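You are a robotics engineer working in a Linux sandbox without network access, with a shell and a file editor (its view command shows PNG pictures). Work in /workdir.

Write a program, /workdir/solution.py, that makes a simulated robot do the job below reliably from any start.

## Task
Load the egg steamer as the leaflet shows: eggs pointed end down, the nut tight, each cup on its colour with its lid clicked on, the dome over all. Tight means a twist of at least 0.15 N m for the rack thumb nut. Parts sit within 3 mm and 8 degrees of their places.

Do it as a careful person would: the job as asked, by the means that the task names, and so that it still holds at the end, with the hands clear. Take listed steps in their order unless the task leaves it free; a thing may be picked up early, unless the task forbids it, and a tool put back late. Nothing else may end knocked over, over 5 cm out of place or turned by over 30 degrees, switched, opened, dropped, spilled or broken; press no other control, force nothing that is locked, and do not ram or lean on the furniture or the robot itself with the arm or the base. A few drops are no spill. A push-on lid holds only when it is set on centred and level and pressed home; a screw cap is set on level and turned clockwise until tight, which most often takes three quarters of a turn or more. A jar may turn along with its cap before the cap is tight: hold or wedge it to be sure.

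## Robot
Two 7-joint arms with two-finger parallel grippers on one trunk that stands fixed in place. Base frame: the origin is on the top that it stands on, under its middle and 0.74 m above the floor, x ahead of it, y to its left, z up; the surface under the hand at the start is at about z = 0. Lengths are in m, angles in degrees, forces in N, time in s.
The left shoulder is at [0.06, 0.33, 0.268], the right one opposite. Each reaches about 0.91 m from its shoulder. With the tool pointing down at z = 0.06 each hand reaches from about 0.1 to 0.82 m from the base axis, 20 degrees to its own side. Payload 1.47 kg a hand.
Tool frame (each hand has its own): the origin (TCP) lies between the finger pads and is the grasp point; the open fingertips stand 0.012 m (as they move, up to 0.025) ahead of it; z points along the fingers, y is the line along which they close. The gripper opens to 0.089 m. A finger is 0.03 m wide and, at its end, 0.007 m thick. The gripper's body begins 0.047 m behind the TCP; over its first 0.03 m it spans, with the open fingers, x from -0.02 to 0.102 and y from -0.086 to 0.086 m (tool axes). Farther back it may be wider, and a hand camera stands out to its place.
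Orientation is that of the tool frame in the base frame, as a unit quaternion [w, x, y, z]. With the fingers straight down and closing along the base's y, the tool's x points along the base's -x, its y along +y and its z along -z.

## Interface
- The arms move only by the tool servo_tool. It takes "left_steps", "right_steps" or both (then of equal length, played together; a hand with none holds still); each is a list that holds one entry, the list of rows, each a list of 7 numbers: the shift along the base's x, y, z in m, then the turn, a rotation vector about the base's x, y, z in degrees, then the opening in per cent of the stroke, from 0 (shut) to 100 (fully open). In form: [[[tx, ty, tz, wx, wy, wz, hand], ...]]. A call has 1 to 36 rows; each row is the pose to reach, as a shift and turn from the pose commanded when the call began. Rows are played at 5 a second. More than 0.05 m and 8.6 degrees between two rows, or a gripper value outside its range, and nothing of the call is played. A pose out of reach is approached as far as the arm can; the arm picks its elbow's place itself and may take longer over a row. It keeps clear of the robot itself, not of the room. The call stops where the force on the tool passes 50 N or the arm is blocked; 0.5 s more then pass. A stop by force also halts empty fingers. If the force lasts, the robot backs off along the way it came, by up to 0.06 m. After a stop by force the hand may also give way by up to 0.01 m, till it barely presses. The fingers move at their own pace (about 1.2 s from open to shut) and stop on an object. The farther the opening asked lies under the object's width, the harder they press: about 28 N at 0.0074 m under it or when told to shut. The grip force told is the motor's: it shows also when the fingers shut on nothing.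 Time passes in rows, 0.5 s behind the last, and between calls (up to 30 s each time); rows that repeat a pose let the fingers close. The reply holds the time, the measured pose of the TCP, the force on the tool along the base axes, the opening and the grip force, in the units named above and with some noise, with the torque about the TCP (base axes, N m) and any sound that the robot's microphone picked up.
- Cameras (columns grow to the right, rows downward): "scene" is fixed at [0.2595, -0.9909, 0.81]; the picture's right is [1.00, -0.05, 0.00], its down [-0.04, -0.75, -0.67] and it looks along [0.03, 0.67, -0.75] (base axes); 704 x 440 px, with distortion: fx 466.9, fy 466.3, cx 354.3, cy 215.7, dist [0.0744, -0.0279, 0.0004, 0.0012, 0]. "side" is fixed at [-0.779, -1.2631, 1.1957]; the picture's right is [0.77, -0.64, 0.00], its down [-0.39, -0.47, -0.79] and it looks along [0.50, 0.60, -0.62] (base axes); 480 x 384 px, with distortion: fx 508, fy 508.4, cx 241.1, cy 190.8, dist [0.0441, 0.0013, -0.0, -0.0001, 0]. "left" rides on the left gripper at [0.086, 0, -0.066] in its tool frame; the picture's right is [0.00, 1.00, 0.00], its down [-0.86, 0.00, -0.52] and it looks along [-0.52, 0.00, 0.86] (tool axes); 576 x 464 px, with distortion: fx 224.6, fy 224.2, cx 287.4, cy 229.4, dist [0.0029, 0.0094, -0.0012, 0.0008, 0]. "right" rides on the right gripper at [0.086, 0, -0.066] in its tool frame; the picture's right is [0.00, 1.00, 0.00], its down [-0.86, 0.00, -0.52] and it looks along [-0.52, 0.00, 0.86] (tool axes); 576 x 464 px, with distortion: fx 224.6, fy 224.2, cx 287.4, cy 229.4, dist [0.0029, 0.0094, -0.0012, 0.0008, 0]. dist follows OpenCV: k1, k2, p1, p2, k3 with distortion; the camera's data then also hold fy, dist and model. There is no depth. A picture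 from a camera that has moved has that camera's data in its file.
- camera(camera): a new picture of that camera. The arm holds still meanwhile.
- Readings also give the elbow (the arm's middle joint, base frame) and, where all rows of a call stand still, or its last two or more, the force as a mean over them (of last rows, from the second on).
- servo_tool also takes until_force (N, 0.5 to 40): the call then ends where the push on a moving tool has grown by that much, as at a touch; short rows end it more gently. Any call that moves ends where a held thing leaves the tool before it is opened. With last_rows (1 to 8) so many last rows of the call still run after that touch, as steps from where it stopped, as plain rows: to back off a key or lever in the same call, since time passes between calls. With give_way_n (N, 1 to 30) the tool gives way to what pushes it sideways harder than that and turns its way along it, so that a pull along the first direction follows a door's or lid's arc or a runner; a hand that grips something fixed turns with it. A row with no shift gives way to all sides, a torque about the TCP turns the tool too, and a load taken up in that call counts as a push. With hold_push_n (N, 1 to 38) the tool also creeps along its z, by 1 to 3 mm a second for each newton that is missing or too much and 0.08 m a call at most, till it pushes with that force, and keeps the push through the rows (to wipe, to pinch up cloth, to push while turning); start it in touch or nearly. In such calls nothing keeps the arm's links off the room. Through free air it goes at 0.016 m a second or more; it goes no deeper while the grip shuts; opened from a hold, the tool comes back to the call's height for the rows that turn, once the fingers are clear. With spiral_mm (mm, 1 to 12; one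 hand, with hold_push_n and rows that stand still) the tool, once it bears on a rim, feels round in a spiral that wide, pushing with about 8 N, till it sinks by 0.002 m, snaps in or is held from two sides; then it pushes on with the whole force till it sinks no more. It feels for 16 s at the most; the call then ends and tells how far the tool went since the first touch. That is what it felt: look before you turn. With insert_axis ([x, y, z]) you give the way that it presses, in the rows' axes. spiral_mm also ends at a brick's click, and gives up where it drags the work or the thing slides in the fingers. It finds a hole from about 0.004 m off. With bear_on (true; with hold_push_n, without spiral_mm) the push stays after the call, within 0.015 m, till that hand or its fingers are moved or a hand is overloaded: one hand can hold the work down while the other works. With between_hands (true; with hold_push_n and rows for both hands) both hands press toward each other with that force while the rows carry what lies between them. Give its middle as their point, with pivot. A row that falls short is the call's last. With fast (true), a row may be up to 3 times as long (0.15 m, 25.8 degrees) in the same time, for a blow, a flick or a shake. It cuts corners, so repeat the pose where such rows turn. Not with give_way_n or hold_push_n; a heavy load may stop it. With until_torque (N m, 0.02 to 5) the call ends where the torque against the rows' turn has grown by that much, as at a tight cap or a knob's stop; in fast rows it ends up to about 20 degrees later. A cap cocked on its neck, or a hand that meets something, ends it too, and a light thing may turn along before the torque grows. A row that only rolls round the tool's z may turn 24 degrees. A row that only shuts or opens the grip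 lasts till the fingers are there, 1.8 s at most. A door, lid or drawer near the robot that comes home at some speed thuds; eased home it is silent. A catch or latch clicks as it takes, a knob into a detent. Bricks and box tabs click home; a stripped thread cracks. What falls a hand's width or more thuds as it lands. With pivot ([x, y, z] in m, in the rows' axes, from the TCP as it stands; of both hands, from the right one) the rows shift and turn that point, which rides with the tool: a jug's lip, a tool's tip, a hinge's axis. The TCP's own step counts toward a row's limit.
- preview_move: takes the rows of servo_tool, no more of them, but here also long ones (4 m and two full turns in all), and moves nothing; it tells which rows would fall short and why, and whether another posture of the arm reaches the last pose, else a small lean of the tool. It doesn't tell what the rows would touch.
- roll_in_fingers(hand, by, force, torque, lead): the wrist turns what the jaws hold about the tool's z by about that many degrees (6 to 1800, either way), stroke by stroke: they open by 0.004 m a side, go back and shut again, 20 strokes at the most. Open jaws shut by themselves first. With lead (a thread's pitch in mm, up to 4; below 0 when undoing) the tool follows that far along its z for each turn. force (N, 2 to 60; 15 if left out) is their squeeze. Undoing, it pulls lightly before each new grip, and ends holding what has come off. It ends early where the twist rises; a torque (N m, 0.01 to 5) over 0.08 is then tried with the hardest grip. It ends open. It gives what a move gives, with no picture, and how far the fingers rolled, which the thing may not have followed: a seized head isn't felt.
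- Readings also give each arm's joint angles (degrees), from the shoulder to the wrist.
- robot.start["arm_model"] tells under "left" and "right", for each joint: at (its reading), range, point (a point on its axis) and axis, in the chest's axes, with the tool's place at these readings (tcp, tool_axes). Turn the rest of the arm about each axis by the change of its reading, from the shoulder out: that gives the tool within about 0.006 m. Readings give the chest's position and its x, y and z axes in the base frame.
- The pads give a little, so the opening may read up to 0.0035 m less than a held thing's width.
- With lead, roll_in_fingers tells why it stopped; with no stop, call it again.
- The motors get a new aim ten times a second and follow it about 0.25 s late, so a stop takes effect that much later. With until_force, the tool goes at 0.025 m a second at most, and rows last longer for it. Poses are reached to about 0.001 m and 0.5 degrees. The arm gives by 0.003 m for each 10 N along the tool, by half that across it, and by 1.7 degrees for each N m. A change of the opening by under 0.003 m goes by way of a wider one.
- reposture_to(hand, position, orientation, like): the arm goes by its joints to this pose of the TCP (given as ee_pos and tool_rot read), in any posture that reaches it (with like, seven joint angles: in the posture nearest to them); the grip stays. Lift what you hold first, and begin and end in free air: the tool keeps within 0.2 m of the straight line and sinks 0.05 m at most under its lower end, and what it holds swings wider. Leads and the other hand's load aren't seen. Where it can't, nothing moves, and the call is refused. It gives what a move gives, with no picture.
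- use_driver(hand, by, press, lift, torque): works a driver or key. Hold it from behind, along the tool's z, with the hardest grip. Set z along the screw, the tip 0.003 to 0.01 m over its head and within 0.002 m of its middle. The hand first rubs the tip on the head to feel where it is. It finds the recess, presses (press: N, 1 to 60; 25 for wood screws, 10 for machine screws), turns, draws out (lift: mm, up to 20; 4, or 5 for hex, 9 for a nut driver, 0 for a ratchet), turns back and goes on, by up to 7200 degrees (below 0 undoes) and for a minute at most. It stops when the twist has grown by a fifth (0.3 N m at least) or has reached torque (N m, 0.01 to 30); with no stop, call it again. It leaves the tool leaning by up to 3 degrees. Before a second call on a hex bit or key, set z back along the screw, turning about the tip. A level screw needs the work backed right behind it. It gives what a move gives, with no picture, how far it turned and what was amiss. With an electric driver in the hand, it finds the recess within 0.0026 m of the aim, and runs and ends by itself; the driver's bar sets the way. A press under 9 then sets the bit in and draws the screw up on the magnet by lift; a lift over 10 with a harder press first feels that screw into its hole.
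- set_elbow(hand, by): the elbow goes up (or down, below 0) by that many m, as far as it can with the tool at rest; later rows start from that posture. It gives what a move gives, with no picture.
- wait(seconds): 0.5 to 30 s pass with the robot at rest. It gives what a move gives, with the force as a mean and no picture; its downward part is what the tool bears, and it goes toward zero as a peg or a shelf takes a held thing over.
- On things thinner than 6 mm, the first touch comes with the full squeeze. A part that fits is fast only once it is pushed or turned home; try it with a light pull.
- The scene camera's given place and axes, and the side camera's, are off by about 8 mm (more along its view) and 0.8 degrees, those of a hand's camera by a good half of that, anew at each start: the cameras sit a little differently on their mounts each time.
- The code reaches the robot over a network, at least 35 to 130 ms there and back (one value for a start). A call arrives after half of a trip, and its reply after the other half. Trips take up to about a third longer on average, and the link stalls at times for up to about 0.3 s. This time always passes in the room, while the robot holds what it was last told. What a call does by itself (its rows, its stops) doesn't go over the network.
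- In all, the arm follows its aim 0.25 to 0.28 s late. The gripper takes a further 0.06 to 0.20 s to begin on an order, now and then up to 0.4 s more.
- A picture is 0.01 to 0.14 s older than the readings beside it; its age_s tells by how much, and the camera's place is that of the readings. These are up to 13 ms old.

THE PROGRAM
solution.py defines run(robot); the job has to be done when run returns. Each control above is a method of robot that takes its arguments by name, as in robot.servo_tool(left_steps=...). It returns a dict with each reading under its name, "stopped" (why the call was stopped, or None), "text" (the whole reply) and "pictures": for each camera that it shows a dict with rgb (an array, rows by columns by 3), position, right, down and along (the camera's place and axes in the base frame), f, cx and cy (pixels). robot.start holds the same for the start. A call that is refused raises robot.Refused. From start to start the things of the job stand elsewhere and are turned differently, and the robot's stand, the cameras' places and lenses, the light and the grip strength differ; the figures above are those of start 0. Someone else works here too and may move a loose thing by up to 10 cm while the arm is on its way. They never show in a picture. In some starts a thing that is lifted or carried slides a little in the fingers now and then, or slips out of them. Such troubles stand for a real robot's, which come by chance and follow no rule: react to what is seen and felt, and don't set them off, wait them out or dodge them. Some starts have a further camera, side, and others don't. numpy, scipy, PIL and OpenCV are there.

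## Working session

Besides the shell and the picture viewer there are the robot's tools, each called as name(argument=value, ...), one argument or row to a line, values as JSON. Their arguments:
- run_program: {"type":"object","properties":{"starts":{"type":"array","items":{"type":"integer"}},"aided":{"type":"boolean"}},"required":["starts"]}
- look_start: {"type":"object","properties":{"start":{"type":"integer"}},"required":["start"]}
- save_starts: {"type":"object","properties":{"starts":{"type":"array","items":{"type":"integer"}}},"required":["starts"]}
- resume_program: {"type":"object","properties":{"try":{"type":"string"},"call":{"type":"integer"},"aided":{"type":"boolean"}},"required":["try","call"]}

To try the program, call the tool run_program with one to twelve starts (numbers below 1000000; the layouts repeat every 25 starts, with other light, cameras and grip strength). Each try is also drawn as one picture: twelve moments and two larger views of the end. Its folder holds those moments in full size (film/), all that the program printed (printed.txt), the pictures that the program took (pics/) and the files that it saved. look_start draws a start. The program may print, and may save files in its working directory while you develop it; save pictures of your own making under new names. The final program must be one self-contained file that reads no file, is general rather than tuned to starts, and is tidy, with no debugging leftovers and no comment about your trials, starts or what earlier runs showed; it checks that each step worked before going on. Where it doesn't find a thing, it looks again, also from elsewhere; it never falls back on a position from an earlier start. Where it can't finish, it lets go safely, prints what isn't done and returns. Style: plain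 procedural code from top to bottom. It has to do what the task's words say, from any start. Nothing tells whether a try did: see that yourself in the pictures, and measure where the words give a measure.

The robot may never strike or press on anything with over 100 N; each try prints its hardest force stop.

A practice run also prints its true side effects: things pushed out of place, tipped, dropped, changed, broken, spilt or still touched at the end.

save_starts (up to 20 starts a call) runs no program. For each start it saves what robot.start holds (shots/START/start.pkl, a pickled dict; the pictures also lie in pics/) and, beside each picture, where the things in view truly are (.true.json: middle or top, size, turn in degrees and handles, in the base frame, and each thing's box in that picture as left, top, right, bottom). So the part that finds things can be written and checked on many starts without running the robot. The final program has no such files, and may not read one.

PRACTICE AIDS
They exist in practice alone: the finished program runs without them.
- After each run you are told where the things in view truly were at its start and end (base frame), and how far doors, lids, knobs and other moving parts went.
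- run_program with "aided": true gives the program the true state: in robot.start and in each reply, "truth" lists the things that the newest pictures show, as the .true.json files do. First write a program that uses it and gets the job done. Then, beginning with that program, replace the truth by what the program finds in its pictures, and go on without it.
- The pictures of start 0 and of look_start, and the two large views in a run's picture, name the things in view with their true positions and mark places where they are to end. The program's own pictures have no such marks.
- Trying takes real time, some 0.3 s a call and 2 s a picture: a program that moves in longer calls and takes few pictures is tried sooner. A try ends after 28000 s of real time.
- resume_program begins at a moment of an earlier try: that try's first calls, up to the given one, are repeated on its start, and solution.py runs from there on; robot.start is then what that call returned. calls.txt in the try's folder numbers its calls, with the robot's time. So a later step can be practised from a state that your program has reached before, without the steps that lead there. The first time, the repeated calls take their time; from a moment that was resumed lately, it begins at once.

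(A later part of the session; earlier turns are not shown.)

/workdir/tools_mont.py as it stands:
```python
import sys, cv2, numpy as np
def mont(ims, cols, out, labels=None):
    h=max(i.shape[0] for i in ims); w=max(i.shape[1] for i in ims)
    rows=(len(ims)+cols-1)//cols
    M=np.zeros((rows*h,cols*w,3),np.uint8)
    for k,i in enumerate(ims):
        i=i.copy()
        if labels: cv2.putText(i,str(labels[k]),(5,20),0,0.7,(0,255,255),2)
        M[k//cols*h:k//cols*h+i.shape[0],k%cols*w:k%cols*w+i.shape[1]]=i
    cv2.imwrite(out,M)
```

```bash
cd /workdir; cat src/c_vision.py
```

```text
# ------------------------------------------------------------------ vision

def make_view(hand, picture, opening):
    """A picture as brightness, redness and yellowness, with the pose it was taken from."""
    u, _, vt = np.linalg.svd(np.array([picture["right"], picture["down"], picture["along"]]).T)
    view = SimpleNamespace(hand=hand, lens=picture, frame=u @ vt, position=np.array(picture["position"]))
    view.tool = view.frame @ CAMERA_AXES.T
    view.tcp = view.position - view.tool @ CAMERA_AT
    mix = np.array([[1 / 3, 1, 0.5], [1 / 3, -1, 0.5], [1 / 3, 0, -1]])
    colour = (picture["rgb"] * job.balance[hand]) @ mix
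    view.colour = cv2.GaussianBlur(colour.astype(np.float32), (0, 0), 0.6)
    view.hues = hues_of(view.colour)
    aim_view(view)
    view.free = np.zeros(colour.shape[:2], np.uint8)
    view.free[4:385, 4:-4] = 1
    sections = finger_sections(opening)
    for side in (-1, 1):
        corners = np.stack([grid([-x, x], [side * inner, side * outer], [z]) for z, x, inner, outer in sections])
        spots = pixels(view, view.tcp + corners @ view.tool.T).astype(np.int32)
        for k in range(len(sections) - 1):
            cv2.fillConvexPoly(view.free, cv2.convexHull(spots[k:k + 2].reshape(-1, 2)), 0)
    view.free = cv2.erode(view.free, np.ones((7, 7), np.uint8))
    return view


def hues_of(colour):
    """Measures of each pixel that do not hang on the strength of the light."""
    bright = colour[..., 0] + 10
    small = cv2.resize(np.clip(bright * 0.7, 1, 255).astype(np.uint8), None, fx=0.25, fy=0.25)
    around = cv2.resize(cv2.medianBlur(small, 41), bright.shape[::-1]) / np.float32(0.7)
    grain = cv2.blur(np.abs(bright / cv2.blur(bright, (9, 9)) - 1), (9, 9))
    return {"light": bright / around, "red": colour[..., 1] / bright, "yellow": colour[..., 2] / bright, "grain": grain}


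def aim_view(view):
    """Place the camera as its measured mount says."""
    mount = job.mount[view.hand]
    view.eye = view.position + view.frame @ mount[:3]
    view.axes = view.frame @ Rotation.from_rotvec(mount[3:]).as_matrix()


def pixels(view, points):
    local = (points - view.eye) @ view.axes
    x, y = np.moveaxis(np.clip(local[..., :2] / np.maximum(local[..., 2:], 1e-3), -3, 3), -1, 0)
    k1, k2, p1, p2, k3 = view.lens["dist"]
    r2 = x * x + y * y
    swell = 1 + r2 * (k1 + r2 * (k2 + r2 * k3))
    u = x * swell + 2 * p1 * x * y + p2 * (r2 + 2 * x * x)
    v = y * swell + 2 * p2 * x * y + p1 * (r2 + 2 * y * y)
    return np.stack([view.lens["cx"] + view.lens["f"] * u, view.lens["cy"] + view.lens["fy"] * v], -1)


def sample(image, spots, method=cv2.INTER_LINEAR):
    flat = spots.reshape(-1, 2).astype(np.float32)
    padded = np.resize(flat, (len(flat) // 512 + 1, 512, 2)) if len(flat) else np.zeros((1, 1, 2), np.float32)
    values = cv2.remap(image, padded, None, method).reshape(-1, *image.shape[2:])
    return values[:len(flat)].reshape(spots.shape[:-1] + image.shape[2:])


def hidden(points, eye, solids):
    """Which points lie behind or in one of these cylinders, as seen from the eye."""
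    ray = (eye - points)[:, None]
    to_axis = solids[:, :2] - points[:, None, :2]
    rise = np.where(np.abs(ray[..., 2]) < 1e-6, 1e-6, ray[..., 2])
    ends = np.sort([(solids[:, k] - points[:, 2:]) / rise for k in (3, 4)], axis=0)
    first, last = np.maximum(ends[0], 0), np.minimum(ends[1], 1)
    nearest = (to_axis * ray[..., :2]).sum(-1) / ((ray[..., :2]**2).sum(-1) + 1e-12)
    miss = to_axis - ray[..., :2] * np.clip(nearest, first, last)[..., None]
    return ((first < last) & (flat_length(miss) < solids[:, 2])).any(1)


def outline(view, thing, others=(), spacing=2.5):
    """The thing's outline as the camera should see it: points, inward normals and colour steps.

    The normals are one pixel long, and longer where a pixel covers less than 0.8 mm.
    """
    form, rows = SHAPES[thing.kind], []
    for body, step in form.edges:
        points = thing.at + body @ thing.axes.T
        spots = pixels(view, points)
        order = cv2.convexHull(spots.astype(np.float32), returnPoints=False)[:, 0]
        order = np.r_[order, order[0]]
        sides = np.diff(spots[order], axis=0)
        along = np.r_[0, np.cumsum(flat_length(sides) + 1e-9)]
        count = int(np.clip(along[-1] / spacing, 12, 120))
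        marks = (np.arange(count) + 0.5) * along[-1] / count
        side = np.searchsorted(along, marks) - 1
        share = ((marks - along[side]) / np.diff(along)[side])[:, None]
        rows.append(np.column_stack([points[order[side]] * (1 - share) + points[order[side + 1]] * share,
                                     unit(sides[side, ::-1] * [-1, 1]), np.tile(step, (count, 1))]))
    rows = np.concatenate(rows)
    screens = np.concatenate([STAND, solids_of(others) + [0, 0, 0.001, 0, -0.001]])
    if form.masks_itself:
        screens = np.concatenate([screens, solids_of([thing]) - [0, 0, 0.002, 0, 0.001]])
    seen = sample(view.free, pixels(view, rows[:, :3]), cv2.INTER_NEAREST) > 0
    seen &= ~hidden(rows[:, :3], view.eye, screens)
    stretch = np.clip(0.0008 * view.lens["f"] / np.linalg.norm(rows[seen, :3] - view.eye, axis=1), 1, 2.5)
    return SimpleNamespace(points=rows[seen, :3], normals=rows[seen, 3:5] * stretch[:, None], steps=rows[seen, 5:],
                           count=int(seen.sum()), share=seen.mean())


def step_size(change, steps):
    """How much of a colour change runs the expected way."""
    return np.where(steps.any(-1), (change * steps).sum(-1), np.abs(change[..., 0]))


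def edge_gaps(view, line, reach):
    """For each outline point: how many pixels inward the picture's edge lies, and if there is one."""
    offsets = np.arange(-reach - 1.5, reach + 1.51, 0.5)
    tangents = line.normals[:, ::-1] * [1, -1]
    spots = pixels(view, line.points)[:, None] + line.normals[:, None] * offsets[:, None]
    strips = [sample(view.colour, spots + k * tangents[:, None], cv2.INTER_CUBIC) for k in (-1, 0, 1)]
    profile = sum(strips) / 3
    change = profile[:, 2:] - profile[:, :-2]
    rise = step_size(change, line.steps[:, None])
    across = np.abs(step_size(strips[2] - strips[0], line.steps[:, None]))[:, 2:-2] / 2
    straight = across < 0.6 * rise[:, 1:-1]
    rise = np.hypot(rise, 0.5 * change[..., 0]) * np.clip(rise / 2, 0, 1)
    before, peak, after = rise[:, :-2], rise[:, 1:-1], rise[:, 2:]
    offsets = offsets[2:-2]
    merit = np.where((peak >= before) & (peak > after) & (peak > 2) & straight,
                     peak * np.exp(-0.5 * (offsets / reach)**2), 0)
    best = np.arange(len(merit)), merit.argmax(1)
    shift = 0.25 * (before[best] - after[best]) / np.minimum(before[best] - 2 * peak[best] + after[best], -1e-6)
    return offsets[best[1]] + np.clip(shift, -0.25, 0.25), merit[best] > 0


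def edge_rates(view, line, centre):
    """Pixels that each outline point moves inward for a shift and a turn about the centre."""
    moved = pixels(view, line.points[:, None] + 1e-5 * np.eye(3)) - pixels(view, line.points)[:, None]
    rates = (moved * line.normals[:, None]).sum(-1) / (line.normals**2).sum(1, keepdims=True) / 1e-5
    return np.column_stack([rates, np.cross(line.points - centre, rates)])


def solve(rates, gaps, drift, reach, trust=1.0):
    """Robust least squares for a step of unknowns that have a spread of 1 and have drifted so far."""
    step = np.zeros(len(drift))
    for scale in np.geomspace(reach, max(0.4, reach / 5), 5):
        weights = trust / (1 + ((gaps - rates @ step) / scale)**2)**2 / (4 * scale**2)
        normal = rates.T @ (rates * weights[:, None]) + np.eye(len(drift))
        step = np.linalg.solve(normal, rates.T @ (gaps * weights) - drift)
    return step


def displace(thing, twist, centre):
    turn = Rotation.from_rotvec(twist[3:]).as_matrix()
    thing.at = centre + turn @ (thing.at - centre) + twist[:3]
    thing.axes = turn @ thing.axes


def slack(x=0.0, y=0.0, z=0.0, roll=0.0, pitch=0.0, yaw=0.0, heading=0.0):
    """How far a fit may move a thing, along and about axes turned to this heading."""
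    return np.kron(np.eye(2), turned(np.eye(3), heading).T) * [x, y, z, *np.radians([roll, pitch, yaw])]


def fit(things, views, freedom, others=(), centre=None, reaches=(4, 2.5, 1.5, 1.5)):
    """Move the things as one body until their outlines lie on the pictures' edges.

    Returns moved copies, the share of the visible outline that matches and the share that is visible.
    """
    things = [SimpleNamespace(**vars(thing)) for thing in things]
    centre = things[0].at if centre is None else centre
    drift = np.zeros(6)
    for reach in reaches:
        rates, gaps, count, share = [np.empty((0, 6))], [np.empty(0)], 0, 0.0
        for view in views:
            for thing in things:
                line = outline(view, thing, [t for t in things if t is not thing] + list(others))
                gap, found = edge_gaps(view, line, reach)
                rates.append(edge_rates(view, line, centre)[found] @ freedom)
                gaps.append(gap[found])
                count, share = count + line.count, max(share, line.share)
        rates, gaps = np.concatenate(rates), np.concatenate(gaps)
        step = solve(rates, gaps, drift, reach, trust=min(1, 40 / (len(gaps) + 1)))
        drift += step
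        for thing in things:
            displace(thing, freedom @ step, centre)
    return things, (np.abs(gaps - rates @ step) < 0.8).sum() / (count + 6), share


def match_score(view, thing, shifts, others=()):
    """How well the outline, moved by each of these shifts, runs along the right colour steps."""
    line = outline(view, thing, others, spacing=5)
    spots = pixels(view, line.points + shifts[:, None])
    change = sample(view.colour, spots + 1.3 * line.normals) - sample(view.colour, spots - 1.3 * line.normals)
    return np.tanh(step_size(change, line.steps) / 10).sum(1) / (line.count + 4)


def search(thing, view, radius, yaws=(0,), others=(), plane=np.eye(3)[:2]):
    """A copy of the thing, moved over a grid in a plane and turned to where it best matches the picture."""
    pitch = max(0.001, 1.3 * np.linalg.norm(thing.at - view.eye) / view.lens["f"])
    line = np.arange(-(radius // pitch), radius // pitch + 1) * pitch
    shifts, best = grid(line, line) @ plane, (-np.inf, None)
    for yaw in yaws:
        guess = SimpleNamespace(**vars(thing))
        displace(guess, np.r_[np.zeros(5), np.radians(yaw)], thing.at)
        scores = match_score(view, guess, shifts, others)
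        guess.at = guess.at + shifts[scores.argmax()]
        if scores.max() > best[0]:
            best = scores.max(), guess
    return best[1]


def calibrate(hand, landmark, views):
    """Measure how the hand's camera sits on its mount from several pictures of one thing."""
    others, sightings = [t for t in job.things if t is not landmark], []
    for view in views:
        guess = search(landmark, view, 0.02, (-4, 0, 4), others)
        (guess,), match, share = fit([guess], [view], slack(0.01, 0.01, 0.01, 1, 1, 3), others)
        if match > 0.6 and share > 0.5:
            line = outline(view, guess, others)
            gap, found = edge_gaps(view, line, 1.5)
            spots = pixels(view, line.points) + line.normals * gap[:, None]
            sightings.append((view, (line.points[found] - guess.at) @ guess.axes, line.normals[found], spots[found]))
    spread, freedom = np.r_[0.004, 0.004, 0.008, np.radians([0.5, 0.5, 0.5])], slack(0.02, 0.02, yaw=10)
    for reach in (20, 5, 1.5) if sightings else ():
        rates, gaps = [], []
        for view, body, normals, spots in sightings:
            line = SimpleNamespace(points=landmark.at + body @ landmark.axes.T, normals=normals)
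            by_camera = -edge_rates(view, line, view.eye) @ np.kron(np.eye(2), view.frame) * spread
            rates.append(np.column_stack([by_camera, edge_rates(view, line, landmark.at) @ freedom]))
            gaps.append(((spots - pixels(view, line.points)) * normals).sum(1) / (normals**2).sum(1))
        step = solve(np.concatenate(rates), np.concatenate(gaps), np.r_[job.mount[hand] / spread, np.zeros(6)], reach)
        job.mount[hand] = job.mount[hand] + step[:6] * spread
        displace(landmark, freedom @ step[6:], landmark.at)
        for view in views:
            aim_view(view)
    return len(sightings) >= 3 and np.mean(np.abs(np.concatenate(gaps) - np.concatenate(rates) @ step) < 0.8) > 0.8
```

```bash
cd /workdir; cat src/d_find.py src/e_room.py; cat dev_v.py
```

```text
def hue_score(view, kind, spots):
    """For a thing of this kind at each spot: the share of its marks that show its hues."""
    form, cue = SHAPES[kind], view.free.astype(np.float32)
    for name, (low, high) in form.hues.items():
        cue *= (view.hues[name] > low) & (view.hues[name] < high)
    return sample(cue, pixels(view, spots[..., None, :] + form.marks)).mean(-1)


def overlaps(thing, others):
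    return any(flat_length(thing.at - other.at) < SHAPES[thing.kind].radius + SHAPES[other.kind].radius - 0.006
               for other in others)


def on_table(spots):
    """Which spots lie in the working area and off the robot's own feet."""
    feet = STAND[STAND[:, 3] == 0]
    clear = (flat_length(spots[..., None, :2] - feet[:, :2]) > feet[:, 2]).all(-1)
    return clear & ((spots[..., :2] > AREA[0]) & (spots[..., :2] < AREA[1])).all(-1)


def level_slack(kind, spread=0.01):
    return slack(spread, spread, yaw=8 if SHAPES[kind].period else 0)


def likely_spots(kind, views, others, around):
    """Vacant spots on the table where the pictures show the hues of this kind of thing."""
    low, high = AREA if around is None else (around[:2] - 0.15, around[:2] + 0.15)
    radius, xs, ys = SHAPES[kind].radius, np.arange(low[0], high[0], 0.005), np.arange(low[1], high[1], 0.005)
    spots = grid(xs, ys, [0]).reshape(len(xs), len(ys), 3)
    votes = 0
    for view in views:
        score = hue_score(view, kind, spots)
        votes += np.maximum(cv2.GaussianBlur(score, (0, 0), 0.5 + radius * 15)
                            - 0.8 * cv2.GaussianBlur(score, (0, 0), 2 + radius * 200), 0)
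    votes *= on_table(spots)
    for other in others:
        votes *= flat_length(spots - other.at) > radius + SHAPES[other.kind].radius - 0.012
    peaks = votes == cv2.dilate(votes, np.ones([2 * int(radius / 0.005) + 1] * 2, np.uint8))
    peaks &= votes > (0.03 if kind == "base" else 0.25)
    return spots[peaks][np.argsort(-votes[peaks])][:4 if radius > 0.05 else 60]


def find(kind, views, others, around=None):
    """Things of this kind that stand on the table beside the others, the surest first."""
    form, found = SHAPES[kind], []
    yaws = np.arange(0, form.period or 1, 5 if form.period == 60 else 12)
    for spot in likely_spots(kind, views, others, around):
        shares = np.array([outline(view, new_thing(kind, spot), others, spacing=8).share for view in views])
        merits = shares * [hue_score(view, kind, spot) / np.linalg.norm(spot - view.eye) for view in views]
        seeing = [view for view, share in zip(views, shares) if share > 0.2]
        for view in [views[k] for k in np.argsort(-merits)[:2] if merits[k] > 0]:
            guess = search(new_thing(kind, spot), view, 0.007 + 0.2 * form.radius, yaws, others)
            (guess,), match, share = fit([guess], [view], level_slack(kind), others)
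            if match > 0.45 and share > 0.2:
                (guess,), match, _ = fit([guess], seeing if job.calibrated else [view], level_slack(kind), others)
                hue = max(hue_score(view, kind, guess.at) for view in seeing + [view])
                if match > 0.4 and on_table(guess.at) and hue > (0.08 if kind == "base" else 0.5):
                    guess.match = match
                    found.append((match * shares.sum() / (shares.sum() + 0.5), guess))
                    break
    kept = []
    for _, guess in sorted(found, key=lambda pair: -pair[0]):
        if not overlaps(guess, kept + list(others)):
            kept.append(guess)
    return kept


def settle_hub(rack, views):
    """Turn the egg rack by sixths until its oblong hub lies as the pictures show it."""
    options = [new_thing("hub", rack.at, yaw_of(rack) + turn) for turn in (0, 60, 120)]
    scores = [sum(match_score(view, hub, np.zeros((1, 3)))[0] / np.linalg.norm(view.eye - hub.at)**2 for view in views)
              for hub in options]
    rack.axes = options[int(np.argmax(scores))].axes


def wall_redness(thing, view, radius, heights, count):
    """Redness at each bearing round an upright wall, and whether the camera sees the wall there."""
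    points = thing.at + np.stack([dots(radius, z, count) for z in heights])
    screens = np.concatenate([STAND, solids_of([t for t in job.things if t is not thing])])
    spots = pixels(view, points)
    seen = sample(view.free, spots, cv2.INTER_NEAREST).all(0) & ~hidden(points[0], view.eye, screens)
    seen &= (unit(view.eye - points[0]) * dots(1, 0, count)).sum(1) > 0.15
    return sample(view.hues["red"], spots).mean(0), seen


def cup_colour(cup, views):
    walls = [wall_redness(cup, view, 0.022, (0.012, 0.02), 24) for view in views]
    redness = np.concatenate([red[seen] for red, seen in walls])
    if len(redness) >= 3:
        return "orange" if np.median(redness) > 0.08 else "green"
    return None


def panel_bearing(base, view):
    """Which way the black panel in the base's red band faces, if this picture shows both its ends."""
    red, seen = wall_redness(base, view, 0.0902, (0.027, 0.03), 720)
    around = (np.arange(720)[:, None] + np.arange(-46, 47)) % 720
    strips = red[around]
    ends = np.array([side[:, :7].mean(1) - side[:, 7:14].mean(1) for side in (strips, strips[:, ::-1])])
    merit = ends.sum(0) * (ends.min(0) > 0.17) * (strips[:, 7:-7].mean(1) < 0.33) * seen[around].all(1)
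    return merit.argmax() / 2 if merit.max() > 0.5 else None


def fit_held(thing, view, others=()):
    """Where the picture shows a thing in the fingers, which let it slide and swing only in their own plane."""
    heading = bearing(view.tool[:, 1]) + 90
    guess = search(thing, view, 0.008, plane=np.array([toward(heading), UP[:3]]))
    freedom = slack(0.004, 0.001, 0.004, 0.5, 2, 2 if SHAPES[thing.kind].period else 0, heading)
    (guess,), match, _ = fit([guess], [view], freedom, others, centre=view.tcp + 0.015 * view.tool[:, 2])
    return guess, match


# ---------------------------------------------------------- room and reach

def slab(low, high, spacing):
    """Points on the faces of a box."""
    points = grid(*[np.linspace(a, b, int(np.ceil((b - a) / spacing)) + 1) for a, b in zip(low, high)])
    return points[(np.isclose(points, low) | np.isclose(points, high)).any(1)]


def hand_points(opening):
    """Points on the skin of the fingers, the gripper's body and the camera, in the tool frame."""
    sections = finger_sections(opening)
    levels = np.sort(np.r_[sections[:, 0], sections[0, 0] - [0.005, 0.01, 0.023, 0.029, 0.035, 0.055, 0.073]])
    rims = []
    for z, x, inner, outer in np.column_stack([np.interp(levels, sections[::-1, 0], column[::-1])
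                                               for column in sections.T]):
        rims.append(grid(np.linspace(-x, x, 5), [-outer, -inner, inner, outer], [z]))
    body = [slab((-x, -y, z), (x, y, z), 0.02) for z, x, y in
            ((-0.047, 0.02, 0.04), (-0.07, 0.038, 0.055), (-0.09, 0.04, 0.058), (-0.11, 0.04, 0.06))]
    wrist = [dots(radius, z, 12) for z, radius in ((-0.13, 0.058), (-0.16, 0.055), (-0.2, 0.05), (-0.25, 0.06))]
    camera = [slab((0.066, -0.019, -0.088), (0.106, 0.019, -0.045), 0.012),
              grid([0.055], [-0.015, 0.015], [-0.095, -0.11])]
    return np.concatenate(rims + body + wrist + camera)


def clearance(points, poses, solids):
    """For each pose: the least distance from these tool points to the cylinders, and their least height."""
    poses = np.atleast_2d(poses)
    placed = (poses[:, None, :3] + points @ tool_axes(poses).transpose(0, 2, 1)).astype(np.float32)
    x, y, z = np.moveaxis(placed, -1, 0)
    least, lowest = np.full(len(poses), 0.03), z.min(1)
    for cx, cy, radius, _, top in solids:
        near = (np.hypot(poses[:, 0] - cx, poses[:, 1] - cy) < radius + 0.27) & (lowest < top + 0.03)
        if near.any():
            gaps = np.maximum(np.hypot(x[near] - cx, y[near] - cy) - radius, z[near] - top)
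            least[near] = np.minimum(least[near], gaps.min(1))
    return least, lowest


def arm_shape(hand, poses):
    """Distance from shoulder to wrist, and the angle between forearm and tool, with the elbow up."""
    axis = tool_axes(poses)[..., 2]
    hinge = poses[..., :3] - 0.2468 * axis - SHOULDER[hand]
    forearm = toward(bearing(hinge))
    for _ in range(4):
        wrist = hinge - 0.076 * unit(forearm - axis * (forearm * axis).sum(-1, keepdims=True))
        span = np.linalg.norm(wrist, axis=-1)
        bend = np.arccos(np.clip((span**2 + 0.3512**2 - 0.2977**2) / (2 * span * 0.3512), -1, 1))
        slope = np.arctan2(wrist[..., 2], flat_length(wrist)) - bend - np.radians(12.75)
        forearm = toward(bearing(wrist)) * np.cos(slope)[..., None] + np.sin(slope)[..., None] * UP[:3]
    return span, np.degrees(np.arccos((forearm * axis).sum(-1)))

import pickle, glob, os, time
for f in ('a_head','b_parts','c_vision'): exec(open(f'/workdir/src/{f}.py').read())
if os.path.exists('/workdir/src/d_find.py'): exec(open('/workdir/src/d_find.py').read())
from tools_mont import mont
np.set_printoptions(precision=4,suppress=True,linewidth=170)
NAMES={'egg steamer base':'base','egg rack':'egg rack','tier post':'post','cup rack':'cup rack','rack thumb nut':'nut','steamer dome':'dome'}
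def kind_of(n):
    if n in NAMES: return NAMES[n]
    if 'lid' in n: return 'lid'
    if 'cup' in n: return 'cup'
    if n=='brown egg': return 'egg'
def raw(d,n): return pickle.load(open(f'/workdir/runs/{d}/{n}.pkl','rb'))
def V(d,n):
    r=raw(d,n); h=list(r['pictures'])[0]; v=make_view(h,r['pictures'][h],r['reading'][h+'_opening']); v.name=n; v.truth=r.get('truth'); v.reading=r['reading']; return v
def truth_things(tr):
    out=[]
    for t in tr:
        k=kind_of(t['name'])
        if k:
            z=t['foot_top_z'][0]-(0.0033 if k=='egg' else 0)
            th=new_thing(k,[*t['centre'][:2],0 if abs(z)<.003 else z],t['yaw']); th.name=t['name']; out.append(th)
    return out
def setup(d,bal=None):
    job.mount={h:np.zeros(6) for h in HANDS}; job.things=[]; job.balance={}
    for h,n in (bal or (('left','ls-60'),('right','rs-10'))):
        m=np.median(raw(d,n)['pictures'][h]['rgb'][:260].reshape(-1,3),0); job.balance[h]=120/m
def draw(v,things,zoom=3,others=(),reach=1.5,gamma=.8,box=None):
    L=[outline(v,t,[o for o in list(things)+list(others) if o is not t]) for t in things]
    uv=np.concatenate([pixels(v,t.at+b@t.axes.T) for t in things for b,_ in SHAPES[t.kind].edges])
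    lo=np.clip(uv.min(0)-8,0,[560,450]).astype(int); hi=np.clip(uv.max(0)+8,lo+8,[576,464]).astype(int)
    if box: zoom=min(box/(hi-lo))
    im=(255*(v.lens['rgb'][lo[1]:hi[1],lo[0]:hi[0],::-1]/255.)**gamma).astype(np.uint8)
    im=cv2.resize(im,None,fx=zoom,fy=zoom,interpolation=cv2.INTER_CUBIC)
    for l in L:
        g,f=edge_gaps(v,l,reach)
        for q,ok in zip(pixels(v,l.points),f&(np.abs(g)<.8)): cv2.circle(im,tuple(np.round(((q-lo+.5)*zoom-.5)*16).astype(int)),16,(255,255,0) if ok else (255,0,255),-1,cv2.LINE_AA,4)
    return im
MOUNTS=pickle.load(open('/workdir/tmp/mounts.pkl','rb'))
SURVEY=['rs-10','rs25','rs-45','rs-80','ls10','ls-25','ls-60','ls-75']
def world(s):
    d=f'013_start{s}'; setup(d); job.mount=dict(MOUNTS[s])
    T=[]
    for f in sorted(glob.glob(f'/workdir/runs/{d}/[lr]*.pkl'),key=os.path.getmtime):
        for t in truth_things(pickle.load(open(f,'rb'))['truth']):
            if not any(o.kind==t.kind and (np.linalg.norm(o.at-t.at)<.02 or t.kind=='dome') for o in T): T.append(t)
    return d,T
job.w=.6; job.g=2
def allviews(s):
    d,T=world(s)
    vs=[V(d,os.path.basename(f)[:-4]) for f in sorted(glob.glob(f'/workdir/runs/{d}/[lr]*.pkl'))]
    return d,T,vs
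job.calibrated=True
def world0():
    d='007_start0'; setup(d,(('left','Ler0'),('right','Rer0')))
    T=truth_things(raw(d,'Ler0')['truth'])
    t=[t for t in T if t.kind=='egg rack'][0]
    for h in HANDS:
        vs=[V(d,os.path.basename(f)[:-4]) for f in sorted(glob.glob(f'/workdir/runs/{d}/{h[0].upper()}*.pkl'))]
        vs=[v for v in vs if outline(v,t).share>.7][:12]
        calibrate(h,SimpleNamespace(**vars(t)),vs)
exec(open('/workdir/src/e_room.py').read())
```

```bash
cd /workdir; cat src/collect1.py; ls src; cat /tmp/t2.py
```

```text
import pickle
def log(*a):
    with open('log.txt', 'a') as f: print(*a, file=f)
def measured(hand):
    w, x, y, z = job.reading[hand + "_tool_rot"]
    return np.array(job.reading[hand + "_ee_pos"]), Rotation.from_quat([x, y, z, w]).as_matrix()
def pose_of(hand):
    p, R = measured(hand)
    return np.array([*p, np.degrees(np.arctan2(R[0,1], -R[1,1])), np.degrees(np.arctan2(-R[2,0], -R[2,2]))])
def rows_to(hand, poses, g):
    p, R = measured(hand)
    turns = Rotation.from_matrix(tool_axes(poses) @ R.T).as_rotvec(degrees=True)
    return np.column_stack([poses[:, :3] - p, turns, np.full(len(poses), g)])
def go(hand, goal, g=100):
    a = to_polar(hand, pose_of(hand)); b = to_polar(hand, goal)
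    j7 = job.reading[hand + "_joint angles"][6] * (1 if hand == "left" else -1)
    a[3] = j7 + wrap(a[3] - j7)
    d = b - a
    n = int(np.ceil(max(1e-3, np.linalg.norm([d[0], d[2], np.radians(d[1]) * max(a[0], b[0])]) / 0.04, np.hypot(d[1] + d[3], 1.4 * d[4]) / 7)))
    P = from_polar(hand, a + d * np.r_[np.arange(1, n + 1) / n, 1][:, None])
    for k in range(0, len(P), 22):
        job.reading = job.robot.servo_tool(**{hand + '_steps': [rows_to(hand, P[k:k+22], g).tolist()]})
        if job.reading['stopped']: log('STOP', job.reading['stopped'])
    e = pose_of(hand) - goal; e[3] = wrap(e[3])
    log('go', hand, b.round(3), 'err', (e * [1e3, 1e3, 1e3, 1, 1]).round(1), job.reading[hand + '_joint angles'])
def snap(h, name):
    r = job.robot.camera(camera=h); r['reading'] = {k: v for k, v in job.reading.items() if k not in ('truth', 'pictures')}
    pickle.dump(r, open(name + '.pkl', 'wb'))
    for t in r['truth']: job.truth[t['name']] = np.array(t['centre'])
def aim(h, target, dist, twist, lean, name):
    pose = np.array([*target, bearing(target - SHOULDER[h]) + twist, lean]); R = tool_axes(pose)
    pose[:3] -= R @ (CAMERA_AXES[:, 2] * dist + CAMERA_AT)
    go(h, pose); snap(h, name)
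def run(robot):
    job.robot = robot; job.reading = robot.start; job.truth = {}
    for h in HANDS: log(h, robot.start[h + '_ee_pos'], robot.start[h + '_joint angles'])
    for h, hs in (('right', [-10]), ('left', [10]), ('right', [25, -45, -80]), ('left', [-25, -60])):
        for a in hs:
            go(h, from_polar(h, [0.33, a, 0.3, 0, -10]))
            if abs(job.reading[h + '_joint angles'][2]) > 30:
                job.reading = robot.set_elbow(hand=h, by=0.3); log('elbow', job.reading[h + '_joint angles'], job.reading['stopped'])
            snap(h, f'{h[0]}s{a}')
    go('left', from_polar('left', [0.45, -75, 0.3, 0, 0])); snap('left', 'ls-75')
    T = job.truth
    for k, (tw, le, d) in enumerate([(130, 0, .2), (45, -25, .22), (-45, 0, .2), (-130, 10, .2)]):
        aim('left', T['egg rack'], d, tw, le, f'lc{k}')
    go('left', from_polar('left', [0.45, -70, 0.25, -90, 0]))
    aim('left', T['egg steamer base'], 0.26, -100, 10, 'lb0')
    aim('left', T['egg steamer base'], 0.22, 0, 0, 'lb1')
    aim('left', T['cup rack'], 0.25, 0, 0, 'lcr')
    aim('left', T['tier post'], 0.2, 0, 15, 'lpo')
    aim('left', T['rack thumb nut'], 0.2, 0, 15, 'lnu')
    go('left', from_polar('left', [0.4, 10, 0.3, 0, 0]))
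    go('right', from_polar('right', [0.35, 20, 0.28, 0, 0]))
    for k, (tw, le, d) in enumerate([(-130, 0, .2), (-45, -25, .22), (45, 0, .2), (130, 10, .2)]):
        aim('right', T['egg rack'], d, tw, le, f'rc{k}')
    go('right', from_polar('right', [0.35, 20, 0.28, 0, 0]))
    aim('right', T['steamer dome'] + [0, 0, .07], 0.17, 0, 0, 'rdo')
    go('right', from_polar('right', [0.3, -40, 0.25, 0, 0]))
    go('right', from_polar('right', [0.25, -50, 0.13, 0, 10])); snap('right', 'rli')
    go('right', from_polar('right', [0.35, -30, 0.25, 0, 0]))
    rng = np.random.default_rng(); out = []
    for k in range(60):
        far = k % 4 == 0
        r = rng.uniform(.55, .8) if far else rng.uniform(.08, .3)
        tw = rng.uniform(-165, 165) if far or k % 4 == 1 else rng.uniform(-80, 80)
        le = rng.choice([-30, -20, -10, 0, 10, 20]) if far else rng.choice([0, 10, 20, 30, 40]); z = rng.uniform(.03, .16)
        P = from_polar('right', [[.35, -30, .25, tw, 0], [.35, -30, .25, tw, le], [r, -30, .22, tw, le], [r, -30, z, tw, le]])
        a = robot.preview_move(right_steps=[rows_to('right', P, 50).tolist()])
        out.append((r, z, tw, le, a['text']))
    pickle.dump(out, open('prev.pkl', 'wb'))
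a_head.py
b_parts.py
c_vision.py
collect1.py
d_find.py
e_room.py
from dev_v import *
import sys
for s in map(int,os.environ['SS'].split()):
    d,T=world(s); vs=[V(d,n) for n in SURVEY+[f'{h}c{k}' for h in 'lr' for k in range(4)]]
    known=[]; print('start',s)
    for kind,n in (('egg rack',1),('base',1),('cup rack',1),('dome',1),('cup',4),('egg',6),('post',1),('nut',1),('lid',4)):
        t0=time.time(); F=find(kind,vs,known); txt=''
        for k,f in enumerate(F):
            C=[t for t in T if t.kind.endswith(kind) and (kind!='cup' or 'rack' not in t.kind)]
            e=min(C,key=lambda t:flat_length(t.at-f.at)) if C else None
            txt+=('' if k<n else ' X')+f'[{f.match:.2f}'+(f' e{flat_length(e.at-f.at)*1e3:.1f}' if e and k<n else f' {f.at[0]:.2f},{f.at[1]:.2f}')+(f' y{wrap(yaw_of(f)-yaw_of(e),SHAPES[kind].period):.1f}' if SHAPES[kind].period and k<n else '')+']'
        print('  ',kind,f'{time.time()-t0:.0f}s','MISSING' if len(F)<n else '',txt); known+=F[:n]
    pickle.dump(known,open(f'tmp/known{s}.pkl','wb'))
```

```bash
cd /workdir; ls runs runs/0{07,08,09,10,11,12}_start0 | head -300 | tr '\n' ' '; ls tmp; cat lib_move.py; cat tools_mont.py
```

```text
runs: 003_start0 004_start2 005_start0 006_start0 007_start0 008_start0 009_start0 010_start0 011_start0 012_start0 012_start25 013_start1 013_start10 013_start11 013_start15 013_start2 013_start3 013_start4 013_start5 013_start6 013_start7 013_start8 013_start9  runs/007_start0: Lcr0.pkl Lcr1.pkl Lcr2.pkl Lcr3.pkl Lcr4.pkl Lcr5.pkl Lcr6.pkl Lcr7.pkl Lcr8.pkl Lcr9.pkl Leg0.pkl Leg1.pkl Leg2.pkl Leg3.pkl Ler0.pkl Ler1.pkl Ler2.pkl Ler3.pkl Ler4.pkl Ler5.pkl Ler6.pkl Lfi0.pkl Lfi100.pkl Lfi25.pkl Lfi50.pkl Lfi75.pkl Lnu0.pkl Lnu1.pkl Lpo0.pkl Lpo1.pkl Lpo2.pkl Lpo3.pkl Rba0.pkl Rba1.pkl Rba10.pkl Rba2.pkl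 Rba3.pkl Rba4.pkl Rba5.pkl Rba6.pkl Rba7.pkl Rba8.pkl Rba9.pkl Rcu0.pkl Rcu1.pkl Rcu2.pkl Rcu3.pkl Rdo0.pkl Rdo1.pkl Rdo2.pkl Rdo3.pkl Rer0.pkl Rer1.pkl Rer2.pkl Rer3.pkl Rer4.pkl Rer5.pkl Rli0.pkl Rli1.pkl Rli2.pkl calls.txt film film.png pics printed.txt solution.py  runs/008_start0: calls.txt egg0_over.pkl egg0_post.pkl egg0_pre.pkl egg1_over.pkl egg1_post.pkl egg1_pre.pkl egg2_over.pkl egg2_post.pkl egg2_pre.pkl egg3_over.pkl egg3_post.pkl egg3_pre.pkl egg4_over.pkl egg4_post.pkl egg4_pre.pkl egg5_over.pkl egg5_post.pkl egg5_pre.pkl film film.png log.txt pics post_over.pkl post_post.pkl post_pre.pkl printed.txt rack_held.pkl rack_over.pkl rack_post.pkl rack_pre.pkl solution.py  runs/009_start0: calls.txt cup rack_over.pkl cup rack_post.pkl cup rack_pre.pkl film film.png log.txt nut_held.pkl nut_on.pkl nut_on2.pkl pics printed.txt solution.py thumb_over.pkl thumb_post.pkl thumb_pre.pkl  runs/010_start0: calls.txt film film.png log.txt nut_roll0.pkl nut_roll1.pkl nut_roll2.pkl pics printed.txt solution.py  runs/011_start0: calls.txt cup0_over.pkl cup0_post.pkl cup1_over.pkl cup1_post.pkl cup2_over.pkl cup2_post.pkl egg bite0_pre.pkl egg bite1_pre.pkl egg bite2_pre.pkl egg bite3_pre.pkl film film.png log.txt nut_done.pkl nut_own.pkl nut_roll0.pkl pics printed.txt solution.py  runs/012_start0: calls.txt dom_pre.pkl dome_done.pkl dome_held.pkl film film.png lid0_over.pkl lid0_post.pkl lid0_pre.pkl lid0_touch.pkl lid1_over.pkl lid1_post.pkl lid1_post2.pkl lid1_pre.pkl lid1_touch.pkl lid2_over.pkl lid2_post.pkl lid2_pre.pkl lid2_touch.pkl log.txt pics printed.txt solution.py ste_over.pkl ste_post.pkl X.pkl
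known10.pkl
known11.pkl
known15.pkl
known2.pkl
known3.pkl
known4.pkl
known5.pkl
known6.pkl
known7.pkl
known8.pkl
known9.pkl
m.png
m0.png
m1.png
m2.png
mounts.pkl
near.pkl
w0.pkl
import numpy as np, cv2, pickle, time
from scipy.spatial.transform import Rotation as Rot

def quat_R(q):
    return Rot.from_quat([q[1], q[2], q[3], q[0]]).as_matrix()
def Rz(d): return Rot.from_euler('z', d, degrees=True).as_matrix()
def Ry(d): return Rot.from_euler('y', d, degrees=True).as_matrix()
def Rx(d): return Rot.from_euler('x', d, degrees=True).as_matrix()
DOWN = np.diag([-1., 1., -1.])
def ori(yaw=0, lean=0):
    return Rz(yaw) @ Ry(-lean) @ DOWN
SH = {'left': np.array([0.06, 0.33]), 'right': np.array([0.06, -0.33])}
ST = {}
def wrap(a): return (a + 180) % 360 - 180
def init(robot):
    ST['robot'] = robot; ST['last'] = robot.start
    for h in ('left', 'right'):
        ST[h] = min(100, robot.start[h+'_opening']/0.089*100)
def pose(h):
    r = ST['last']; R = quat_R(r[h + '_tool_rot'])
    yaw = np.degrees(np.arctan2(-R[0, 1], R[1, 1]))
    lean = np.degrees(np.arctan2(-R[2, 0], -R[2, 2]))
    return np.array(r[h + '_ee_pos']), R, yaw, lean
def polar(h, p, yaw, lean, twist=None):
    d = p[:2] - SH[h]; head = np.degrees(np.arctan2(d[1], d[0]))
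    t = wrap(yaw - head - 180)
    return np.array([np.hypot(*d), head, p[2], t, lean])
def twist_now(h):
    p, R, yaw, lean = pose(h)
    c = polar(h, p, yaw, lean)
    j7 = ST['last'][h + '_joint angles'][6] * (-1 if h == 'left' else 1)
    # twist is about -j7
    c[3] = -j7 + wrap(c[3] + j7)
    return c
def play(h, poses, g=None, hold=0, **kw):
    robot = ST['robot']
    g = ST[h] if g is None else g
    ST[h] = g
    poses = list(poses) + [poses[-1]] * hold
    while poses:
        p0, R0, _, _ = pose(h)
        rows = []
        for p, R in poses[:36]:
            w = Rot.from_matrix(R @ R0.T).as_rotvec(degrees=True)
            if np.linalg.norm(w) > 150: break
            rows.append([float(x) for x in [*(p - p0), *w, g]])
        poses = poses[len(rows):]
        r = ST['last'] = robot.servo_tool(**{h + '_steps': [rows]}, **kw)
        if r['stopped']:
            log('STOP', h, r['stopped']); break
    return r
def go(h, p, yaw, lean=0, g=None, hold=0, **kw):
    a = twist_now(h); b = polar(h, np.array(p, float), yaw, lean)
    d = b - a
    n = int(np.ceil(max(1e-3, np.linalg.norm([d[0], d[2], np.radians(d[1]) * max(a[0], b[0])]) / 0.04, np.hypot(d[1] + d[3], 1.4 * d[4]) / 7)))
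    poses = []
    for k in range(1, n + 1):
        c = a + d * k / n
        poses.append((np.array([*(SH[h] + c[0] * np.array([np.cos(np.radians(c[1])), np.sin(np.radians(c[1]))])), c[2]]), ori(c[1] + c[3] + 180, c[4])))
    r = play(h, poses, g, hold, **kw)
    p1, R1, _, _ = pose(h)
    log('go', h, np.round(p, 3), round(yaw), lean, 'err', np.round((p1 - p) * 1000, 1), np.round(Rot.from_matrix(R1 @ ori(yaw, lean).T).as_rotvec(degrees=True), 1), 'tw', round(b[3]), r[h + '_joint angles'])
    return r
def snap(h, name):
    r = ST['robot'].camera(camera=h); r['reading'] = ST['last']
    pickle.dump(r, open(name + '.pkl', 'wb'))
    return r
CAMOFF = np.array([0.086, 0, -0.066]); CAMDIR = np.array([-0.5173, 0, 0.8558])
def aim(h, target, dist, yaw, lean, name, g=None):
    R = ori(yaw, lean)
    p = np.array(target) - R @ CAMDIR * dist - R @ CAMOFF
    go(h, p, yaw, lean, g, hold=1)
    return snap(h, name)

def log(*a):
    with open('log.txt', 'a') as f: print(*a, file=f)
def tell(h, tag):
    r = ST['last']
    extra = [l for l in r['text'].split('\n') if not l.startswith(('left', 'right', 'chest', 'clock', 'head'))]
    log('  ', tag, r['clock'], r[h + '_ee_pos'], 'F', r[h + '_ft_force'], 'M', r[h + '_moment'], 'open', r[h + '_opening'], r[h + '_gripper_force'], extra)
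def line(h, p, R=None, step=0.02, g=None, hold=0, **kw):
    p0, R0, _, _ = pose(h); p = np.array(p, float)
    R = R0 if R is None else R
    n = int(np.ceil(max(1e-6, np.linalg.norm(p - p0)) / step))
    return play(h, [(p0 + (p - p0) * k / n, R) for k in range(1, n + 1)], g, hold, **kw)
def settle(h, p, R):
    for k in range(3):
        e = pose(h)[0] - p
        if np.linalg.norm(e) < 0.0004: break
        line(h, p, R)
    log('   settle', k, np.round((pose(h)[0] - p) * 1000, 1))
def grip(h, w):
    g = float(np.clip(w / 0.0889 * 100, 0, 100)); ST[h] = g
    ST['last'] = ST['robot'].servo_tool(**{h + '_steps': [[[0, 0, 0, 0, 0, 0, g]]]})
    tell(h, 'grip %.4f' % w)
def truth(r, name):
    log('   truth', [(t['centre'], t['yaw'], t['tilt']) for t in r['truth'] if name in t['name']])
def pick(h, xy, z, yaw, w, sq, name, zs, lean=0):
    R = ori(yaw, lean); p = np.array([*xy, z])
    go(h, [*xy, zs], yaw, lean, (w + 0.008) / 0.0889 * 100)
    line(h, p + [0, 0, 0.04], R); settle(h, p + [0, 0, 0.04], R); truth(snap(h, name + '_pre'), name[:3])
    line(h, p, R, 0.005, until_force=6); tell(h, 'down'); settle(h, p, R)
    grip(h, w - sq)
    line(h, [*xy, zs], R); tell(h, 'lifted')
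def put(h, xy, z, drop, yaw, w, name, zs, lean=0, force=6, release=True):
    R = ori(yaw, lean); p = np.array([*xy, z])
    go(h, [*xy, zs], yaw, lean)
    line(h, p + [0, 0, drop], R); settle(h, p + [0, 0, drop], R); truth(snap(h, name + '_over'), name[:3])
    line(h, p - [0, 0, 0.005], R, 0.0015, until_force=force); tell(h, 'put %.4f' % z)
    if release:
        grip(h, w + 0.008)
        line(h, [*xy, z + 0.05], R); tell(h, 'up'); truth(snap(h, name + '_post'), name[:3])
        line(h, [*xy, zs], R)
B = np.array([0.3200, -0.2093]); BA = -80
def at(r, a): return B + r * np.array([np.cos(np.radians(BA + a)), np.sin(np.radians(BA + a))])
import sys, cv2, numpy as np
def mont(ims, cols, out, labels=None):
    h=max(i.shape[0] for i in ims); w=max(i.shape[1] for i in ims)
    rows=(len(ims)+cols-1)//cols
    M=np.zeros((rows*h,cols*w,3),np.uint8)
    for k,i in enumerate(ims):
        i=i.copy()
        if labels: cv2.putText(i,str(labels[k]),(5,20),0,0.7,(0,255,255),2)
        M[k//cols*h:k//cols*h+i.shape[0],k%cols*w:k%cols*w+i.shape[1]]=i
    cv2.imwrite(out,M)
```

View /workdir/start0/pics/000_scene.png

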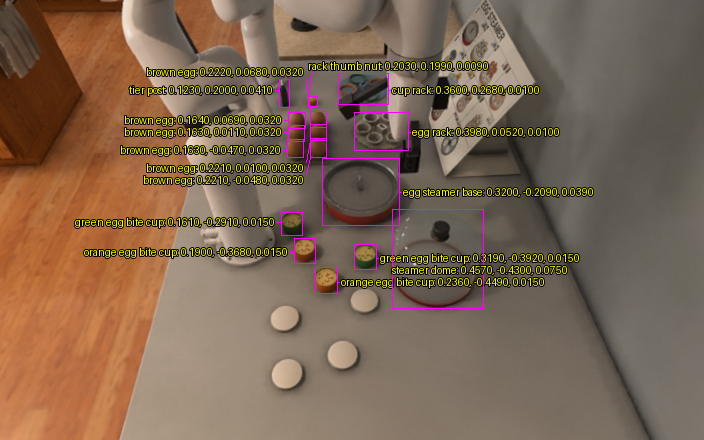

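```bash
cd /workdir; for r in 008 009 011 012; do echo "== $r"; sed -n '/^B = np.array/,$p' runs/${r}_start0/solution.py | tail -n +3; done
```

```text
== 008
def run(robot):
    init(robot)
    go('right', [0.25, -0.68, 0.3], 90)
    ST['last'] = robot.set_elbow(hand='right', by=0.3); log(ST['last']['right_joint angles'], ST['last']['stopped']); tell('right', 'elbow')
    pick('left', (0.3976, 0.0522), 0.032, 121.74, 0.019, 0.019, 'rack', 0.13)
    snap('left', 'rack_held')
    put('left', B, 0.072, 0.043, 100, 0.019, 'rack', 0.14)
    eggs = [(0.2214, -0.0479), (0.2214, 0.0101), (0.2224, 0.0681), (0.1634, -0.0469), (0.1634, 0.0111), (0.1644, 0.0691)]
    for k, (e, a, ty) in enumerate(zip(eggs, (0, 60, 300, 120, 240, 180), (190, 70, 130, 130, 70, 190))):
        pick('left', e, 0.052, 134, 0.0425, 0.003, f'egg{k}', 0.15)
        put('left', at(0.053, a), 0.092, 0.03, ty, 0.0425, f'egg{k}', 0.17, force=3)
    pick('left', (0.1224, 0.1998), 0.052, 104.2, 0.019, 0.019, 'post', 0.18, lean=20)
    put('left', B, 0.112, 0.03, 100, 0.019, 'post', 0.18, lean=20)
    go('left', [0.35, 0.1, 0.25], 100)
== 009
def run(robot):
    init(robot)
    pick('left', (0.3599, 0.2681), 0.0375, 61.5, 0.019, 0.019, 'cup rack', 0.2)
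    put('left', B, 0.1455, 0.04, 100, 0.019, 'cup rack', 0.21)
    go('left', [0.35, 0.1, 0.2], 100)
    s = np.sin(np.radians(15)) * 0.016
    u = lambda yaw: Rz(yaw)[:2, 0]
    pick('left', np.array((0.2030, 0.1993)) - s * u(137), 0.0305, 137, 0.026, 0.026, 'thumb', 0.2, lean=15)
    truth(snap('left', 'nut_held'), 'thumb')
    put('left', B - s * u(116), 0.1585, 0.025, 116, 0.026, 'thumb', 0.2, lean=15, force=4)
    truth(snap('left', 'nut_on'), 'thumb')
    go('left', [*B, 0.21], 116, 0)
    truth(snap('left', 'nut_on2'), 'thumb')
== 011
def run(robot):
    init(robot)
    R = ori(116, 0); p = np.array([0.320, -0.2095, 0.162])
    line('left', p, R, 0.005, until_force=6); settle('left', p, R)
    def roll(by, g, dz=0, **kw):
        n = int(np.ceil(abs(by) / 23))
        rows = [[0, 0, dz, 0, 0, 0, g]] + [[0, 0, dz, 0, 0, by * (k + 1) / n, g] for k in range(n)]
        r = ST['last'] = robot.servo_tool(left_steps=[rows], **kw); tell('left', f'own {by}'); log(r['left_joint angles'], pose('left')[2])
        return r
    roll(130, 40)
    for k in range(9):
        r = roll(-270, 24, 0, until_torque=0.1)
        if r['stopped']: break
        roll(270, 40, -0.00075)
    truth(snap('left', 'nut_own'), 'thumb')
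    grip('left', 0.036)
    go('left', pose('left')[0], 116)
    for k in range(3):
        r = ST['last'] = robot.roll_in_fingers(hand='left', by=1080, force=15, torque=0.25, lead=1)
        tell('left', 'roll')
        truth(snap('left', f'nut_roll{k}'), 'thumb')
        if r['stopped']: break
    ST['left'] = r['left_opening'] / 0.0889 * 100
    line('left', [*B, 0.22]); r = snap('left', 'nut_done'); log(r['truth'])
    go('left', [0.35, 0.2, 0.25], 130)
    u = lambda yaw: Rz(yaw)[:2, 0]
    global BA; BA = -84
    cups = [((0.319, -0.392), 45, 166, 0), ((0.2363, -0.4494), 135, 146, 15), ((0.190, -0.368), 315, 164, 25), ((0.161, -0.291), 225, 201, 30)]
    for k, (c, a, yaw, lean) in enumerate(cups):
        s = np.tan(np.radians(lean)) * 0.012
        ty = 205 + ((BA + a - 205 + 90) % 180 - 90)
        z = 0.035 + 0.003 * (lean > 0)
        pick('right', np.array(c) - s * u(yaw), z, yaw, 0.046, 0.005, f'egg bite{k}', 0.22, lean=lean)
        put('right', at(0.049, a) - s * u(ty), z + 0.1123, 0.035, ty, 0.046, f'cup{k}', 0.22, lean=lean, force=4)
    log(snap('right', 'cups_done')['truth'])
    lids = [((0.26305, -0.60698), 45, 126, 0), ((0.31054, -0.49529), 135, 146, 0), ((0.16403, -0.63712), 315, 110, 0), ((0.15419, -0.52589), 225, 116, 8)]
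    for k, (c, a, yaw, lean) in enumerate(lids):
        s = np.tan(np.radians(lean)) * 0.018
        ty = 205 + ((BA + a - 205 + 90) % 180 - 90)
        z = 0.0245 + 0.002 * (lean > 0)
        pick('right', np.array(c) - s * u(yaw), z, yaw, 0.053, 0.006, f'lid{k}', 0.22, lean=lean)
        q = at(0.049, a) - s * u(ty)
        put('right', q, z + 0.1123 + 0.022, 0.035, ty, 0.053, f'lid{k}', 0.22, lean=lean, force=3, release=False)
        R = ori(ty, lean)
        snap('right', f'lid{k}_touch')
        if k % 2 == 0:
            p = pose('right')[0]
            for j in range(1, 9):
                line('right', pose('right')[0] - [0, 0, 0.002], R, 0.001, hold=2); tell('right', 'press')
                if 'click' in ST['last']['text'] or ST['last']['right_ft_force'][2] > 25: break
        grip('right', 0.061)
        line('right', [*q, 0.21], R); snap('right', f'lid{k}_post')
        if k % 2 == 1:
            go('right', [*at(0.049, a), 0.19], ty, 0, 0, hold=5); R = ori(ty, 0)
            line('right', [*at(0.049, a), 0.16], R, 0.002, until_force=3); tell('right', 'tip touch')
            for j in range(1, 9):
                line('right', pose('right')[0] - [0, 0, 0.002], R, 0.001, hold=2); tell('right', 'press')
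                if 'click' in ST['last']['text'] or ST['last']['right_ft_force'][2] > 25: break
            line('right', [*q, 0.21], R); snap('right', f'lid{k}_post2')
    log(snap('right', 'lids_done')['truth'])
    pick('right', (0.4569, -0.4298), 0.156, 166, 0.0316, 0.0316, 'dome', 0.345)
    snap('right', 'dome_held')
    put('right', B, 0.156 + 0.04, 0.125, 205, 0.0316, 'dome', 0.3, force=5)
    log(snap('right', 'dome_done')['truth'])
== 012
def run(robot):
    init(robot)
    t0 = time.time(); log('t0', t0)
    u = lambda yaw: Rz(yaw)[:2, 0]
    var = int(robot.start['pictures']['right']['f'] * 10) % 2
    log('var', var)
    def press(h, R, lim=25):
        for j in range(1, 9):
            line(h, pose(h)[0] - [0, 0, 0.002], R, 0.001, hold=2); tell(h, 'press')
            if 'click' in ST['last']['text'] or ST['last'][h + '_ft_force'][2] > lim: break
    for k, (c, q, yaw, ty, lean, off, held) in enumerate([((0.26305, -0.60698), (0.2363, -0.4494), 110, 120, 15, 0, 1), ((0.31054, -0.49529), (0.3185, -0.392), 90, 90, 0, 0.002, 0), ((0.16403, -0.63712), (0.190, -0.368), 110, 164, 25, 0.003, 1)]):
        s = np.tan(np.radians(lean)) * 0.018
        z = 0.0222 * np.cos(np.radians(lean)) + 0.013 * np.sin(np.radians(lean)) + 0.002
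        pick('right', np.array(c) - s * u(yaw), z, yaw, 0.053, 0.006, f'lid{k}', 0.1, lean=lean)
        q0 = np.array(q); q = q0 - (s + off) * u(ty)
        put('right', q, z + 0.02, 0.03, ty, 0.053, f'lid{k}', 0.1, lean=lean, force=3, release=False)
        R = ori(ty, lean)
        truth(snap('right', f'lid{k}_touch'), 'cup')
        if held: press('right', R)
        grip('right', 0.061)
        line('right', [*q, 0.09], R); truth(snap('right', f'lid{k}_post'), 'cup')
        if not held:
            go('right', [*q0, 0.075], ty, 0, 0, hold=5); R = ori(ty, 0)
            line('right', [*q0, 0.05], R, 0.002, until_force=3); tell('right', 'tip touch')
            press('right', R)
            line('right', [*q, 0.09], R); truth(snap('right', f'lid{k}_post2'), 'cup')
        line('right', [*q, 0.12], R)
    go('right', [0.25, -0.45, 0.22], 140)
    pick('right', (0.4569, -0.4298), 0.156, 166, 0.0316, 0.0316, 'dom', 0.24)
    snap('right', 'dome_held')
    put('right', B + [0.003, 0], 0.156 + 0.036, 0.04, 205, 0.0316, 'ste', 0.24, force=5)
    log(snap('right', 'dome_done')['truth'])
    log('t1', time.time())
```

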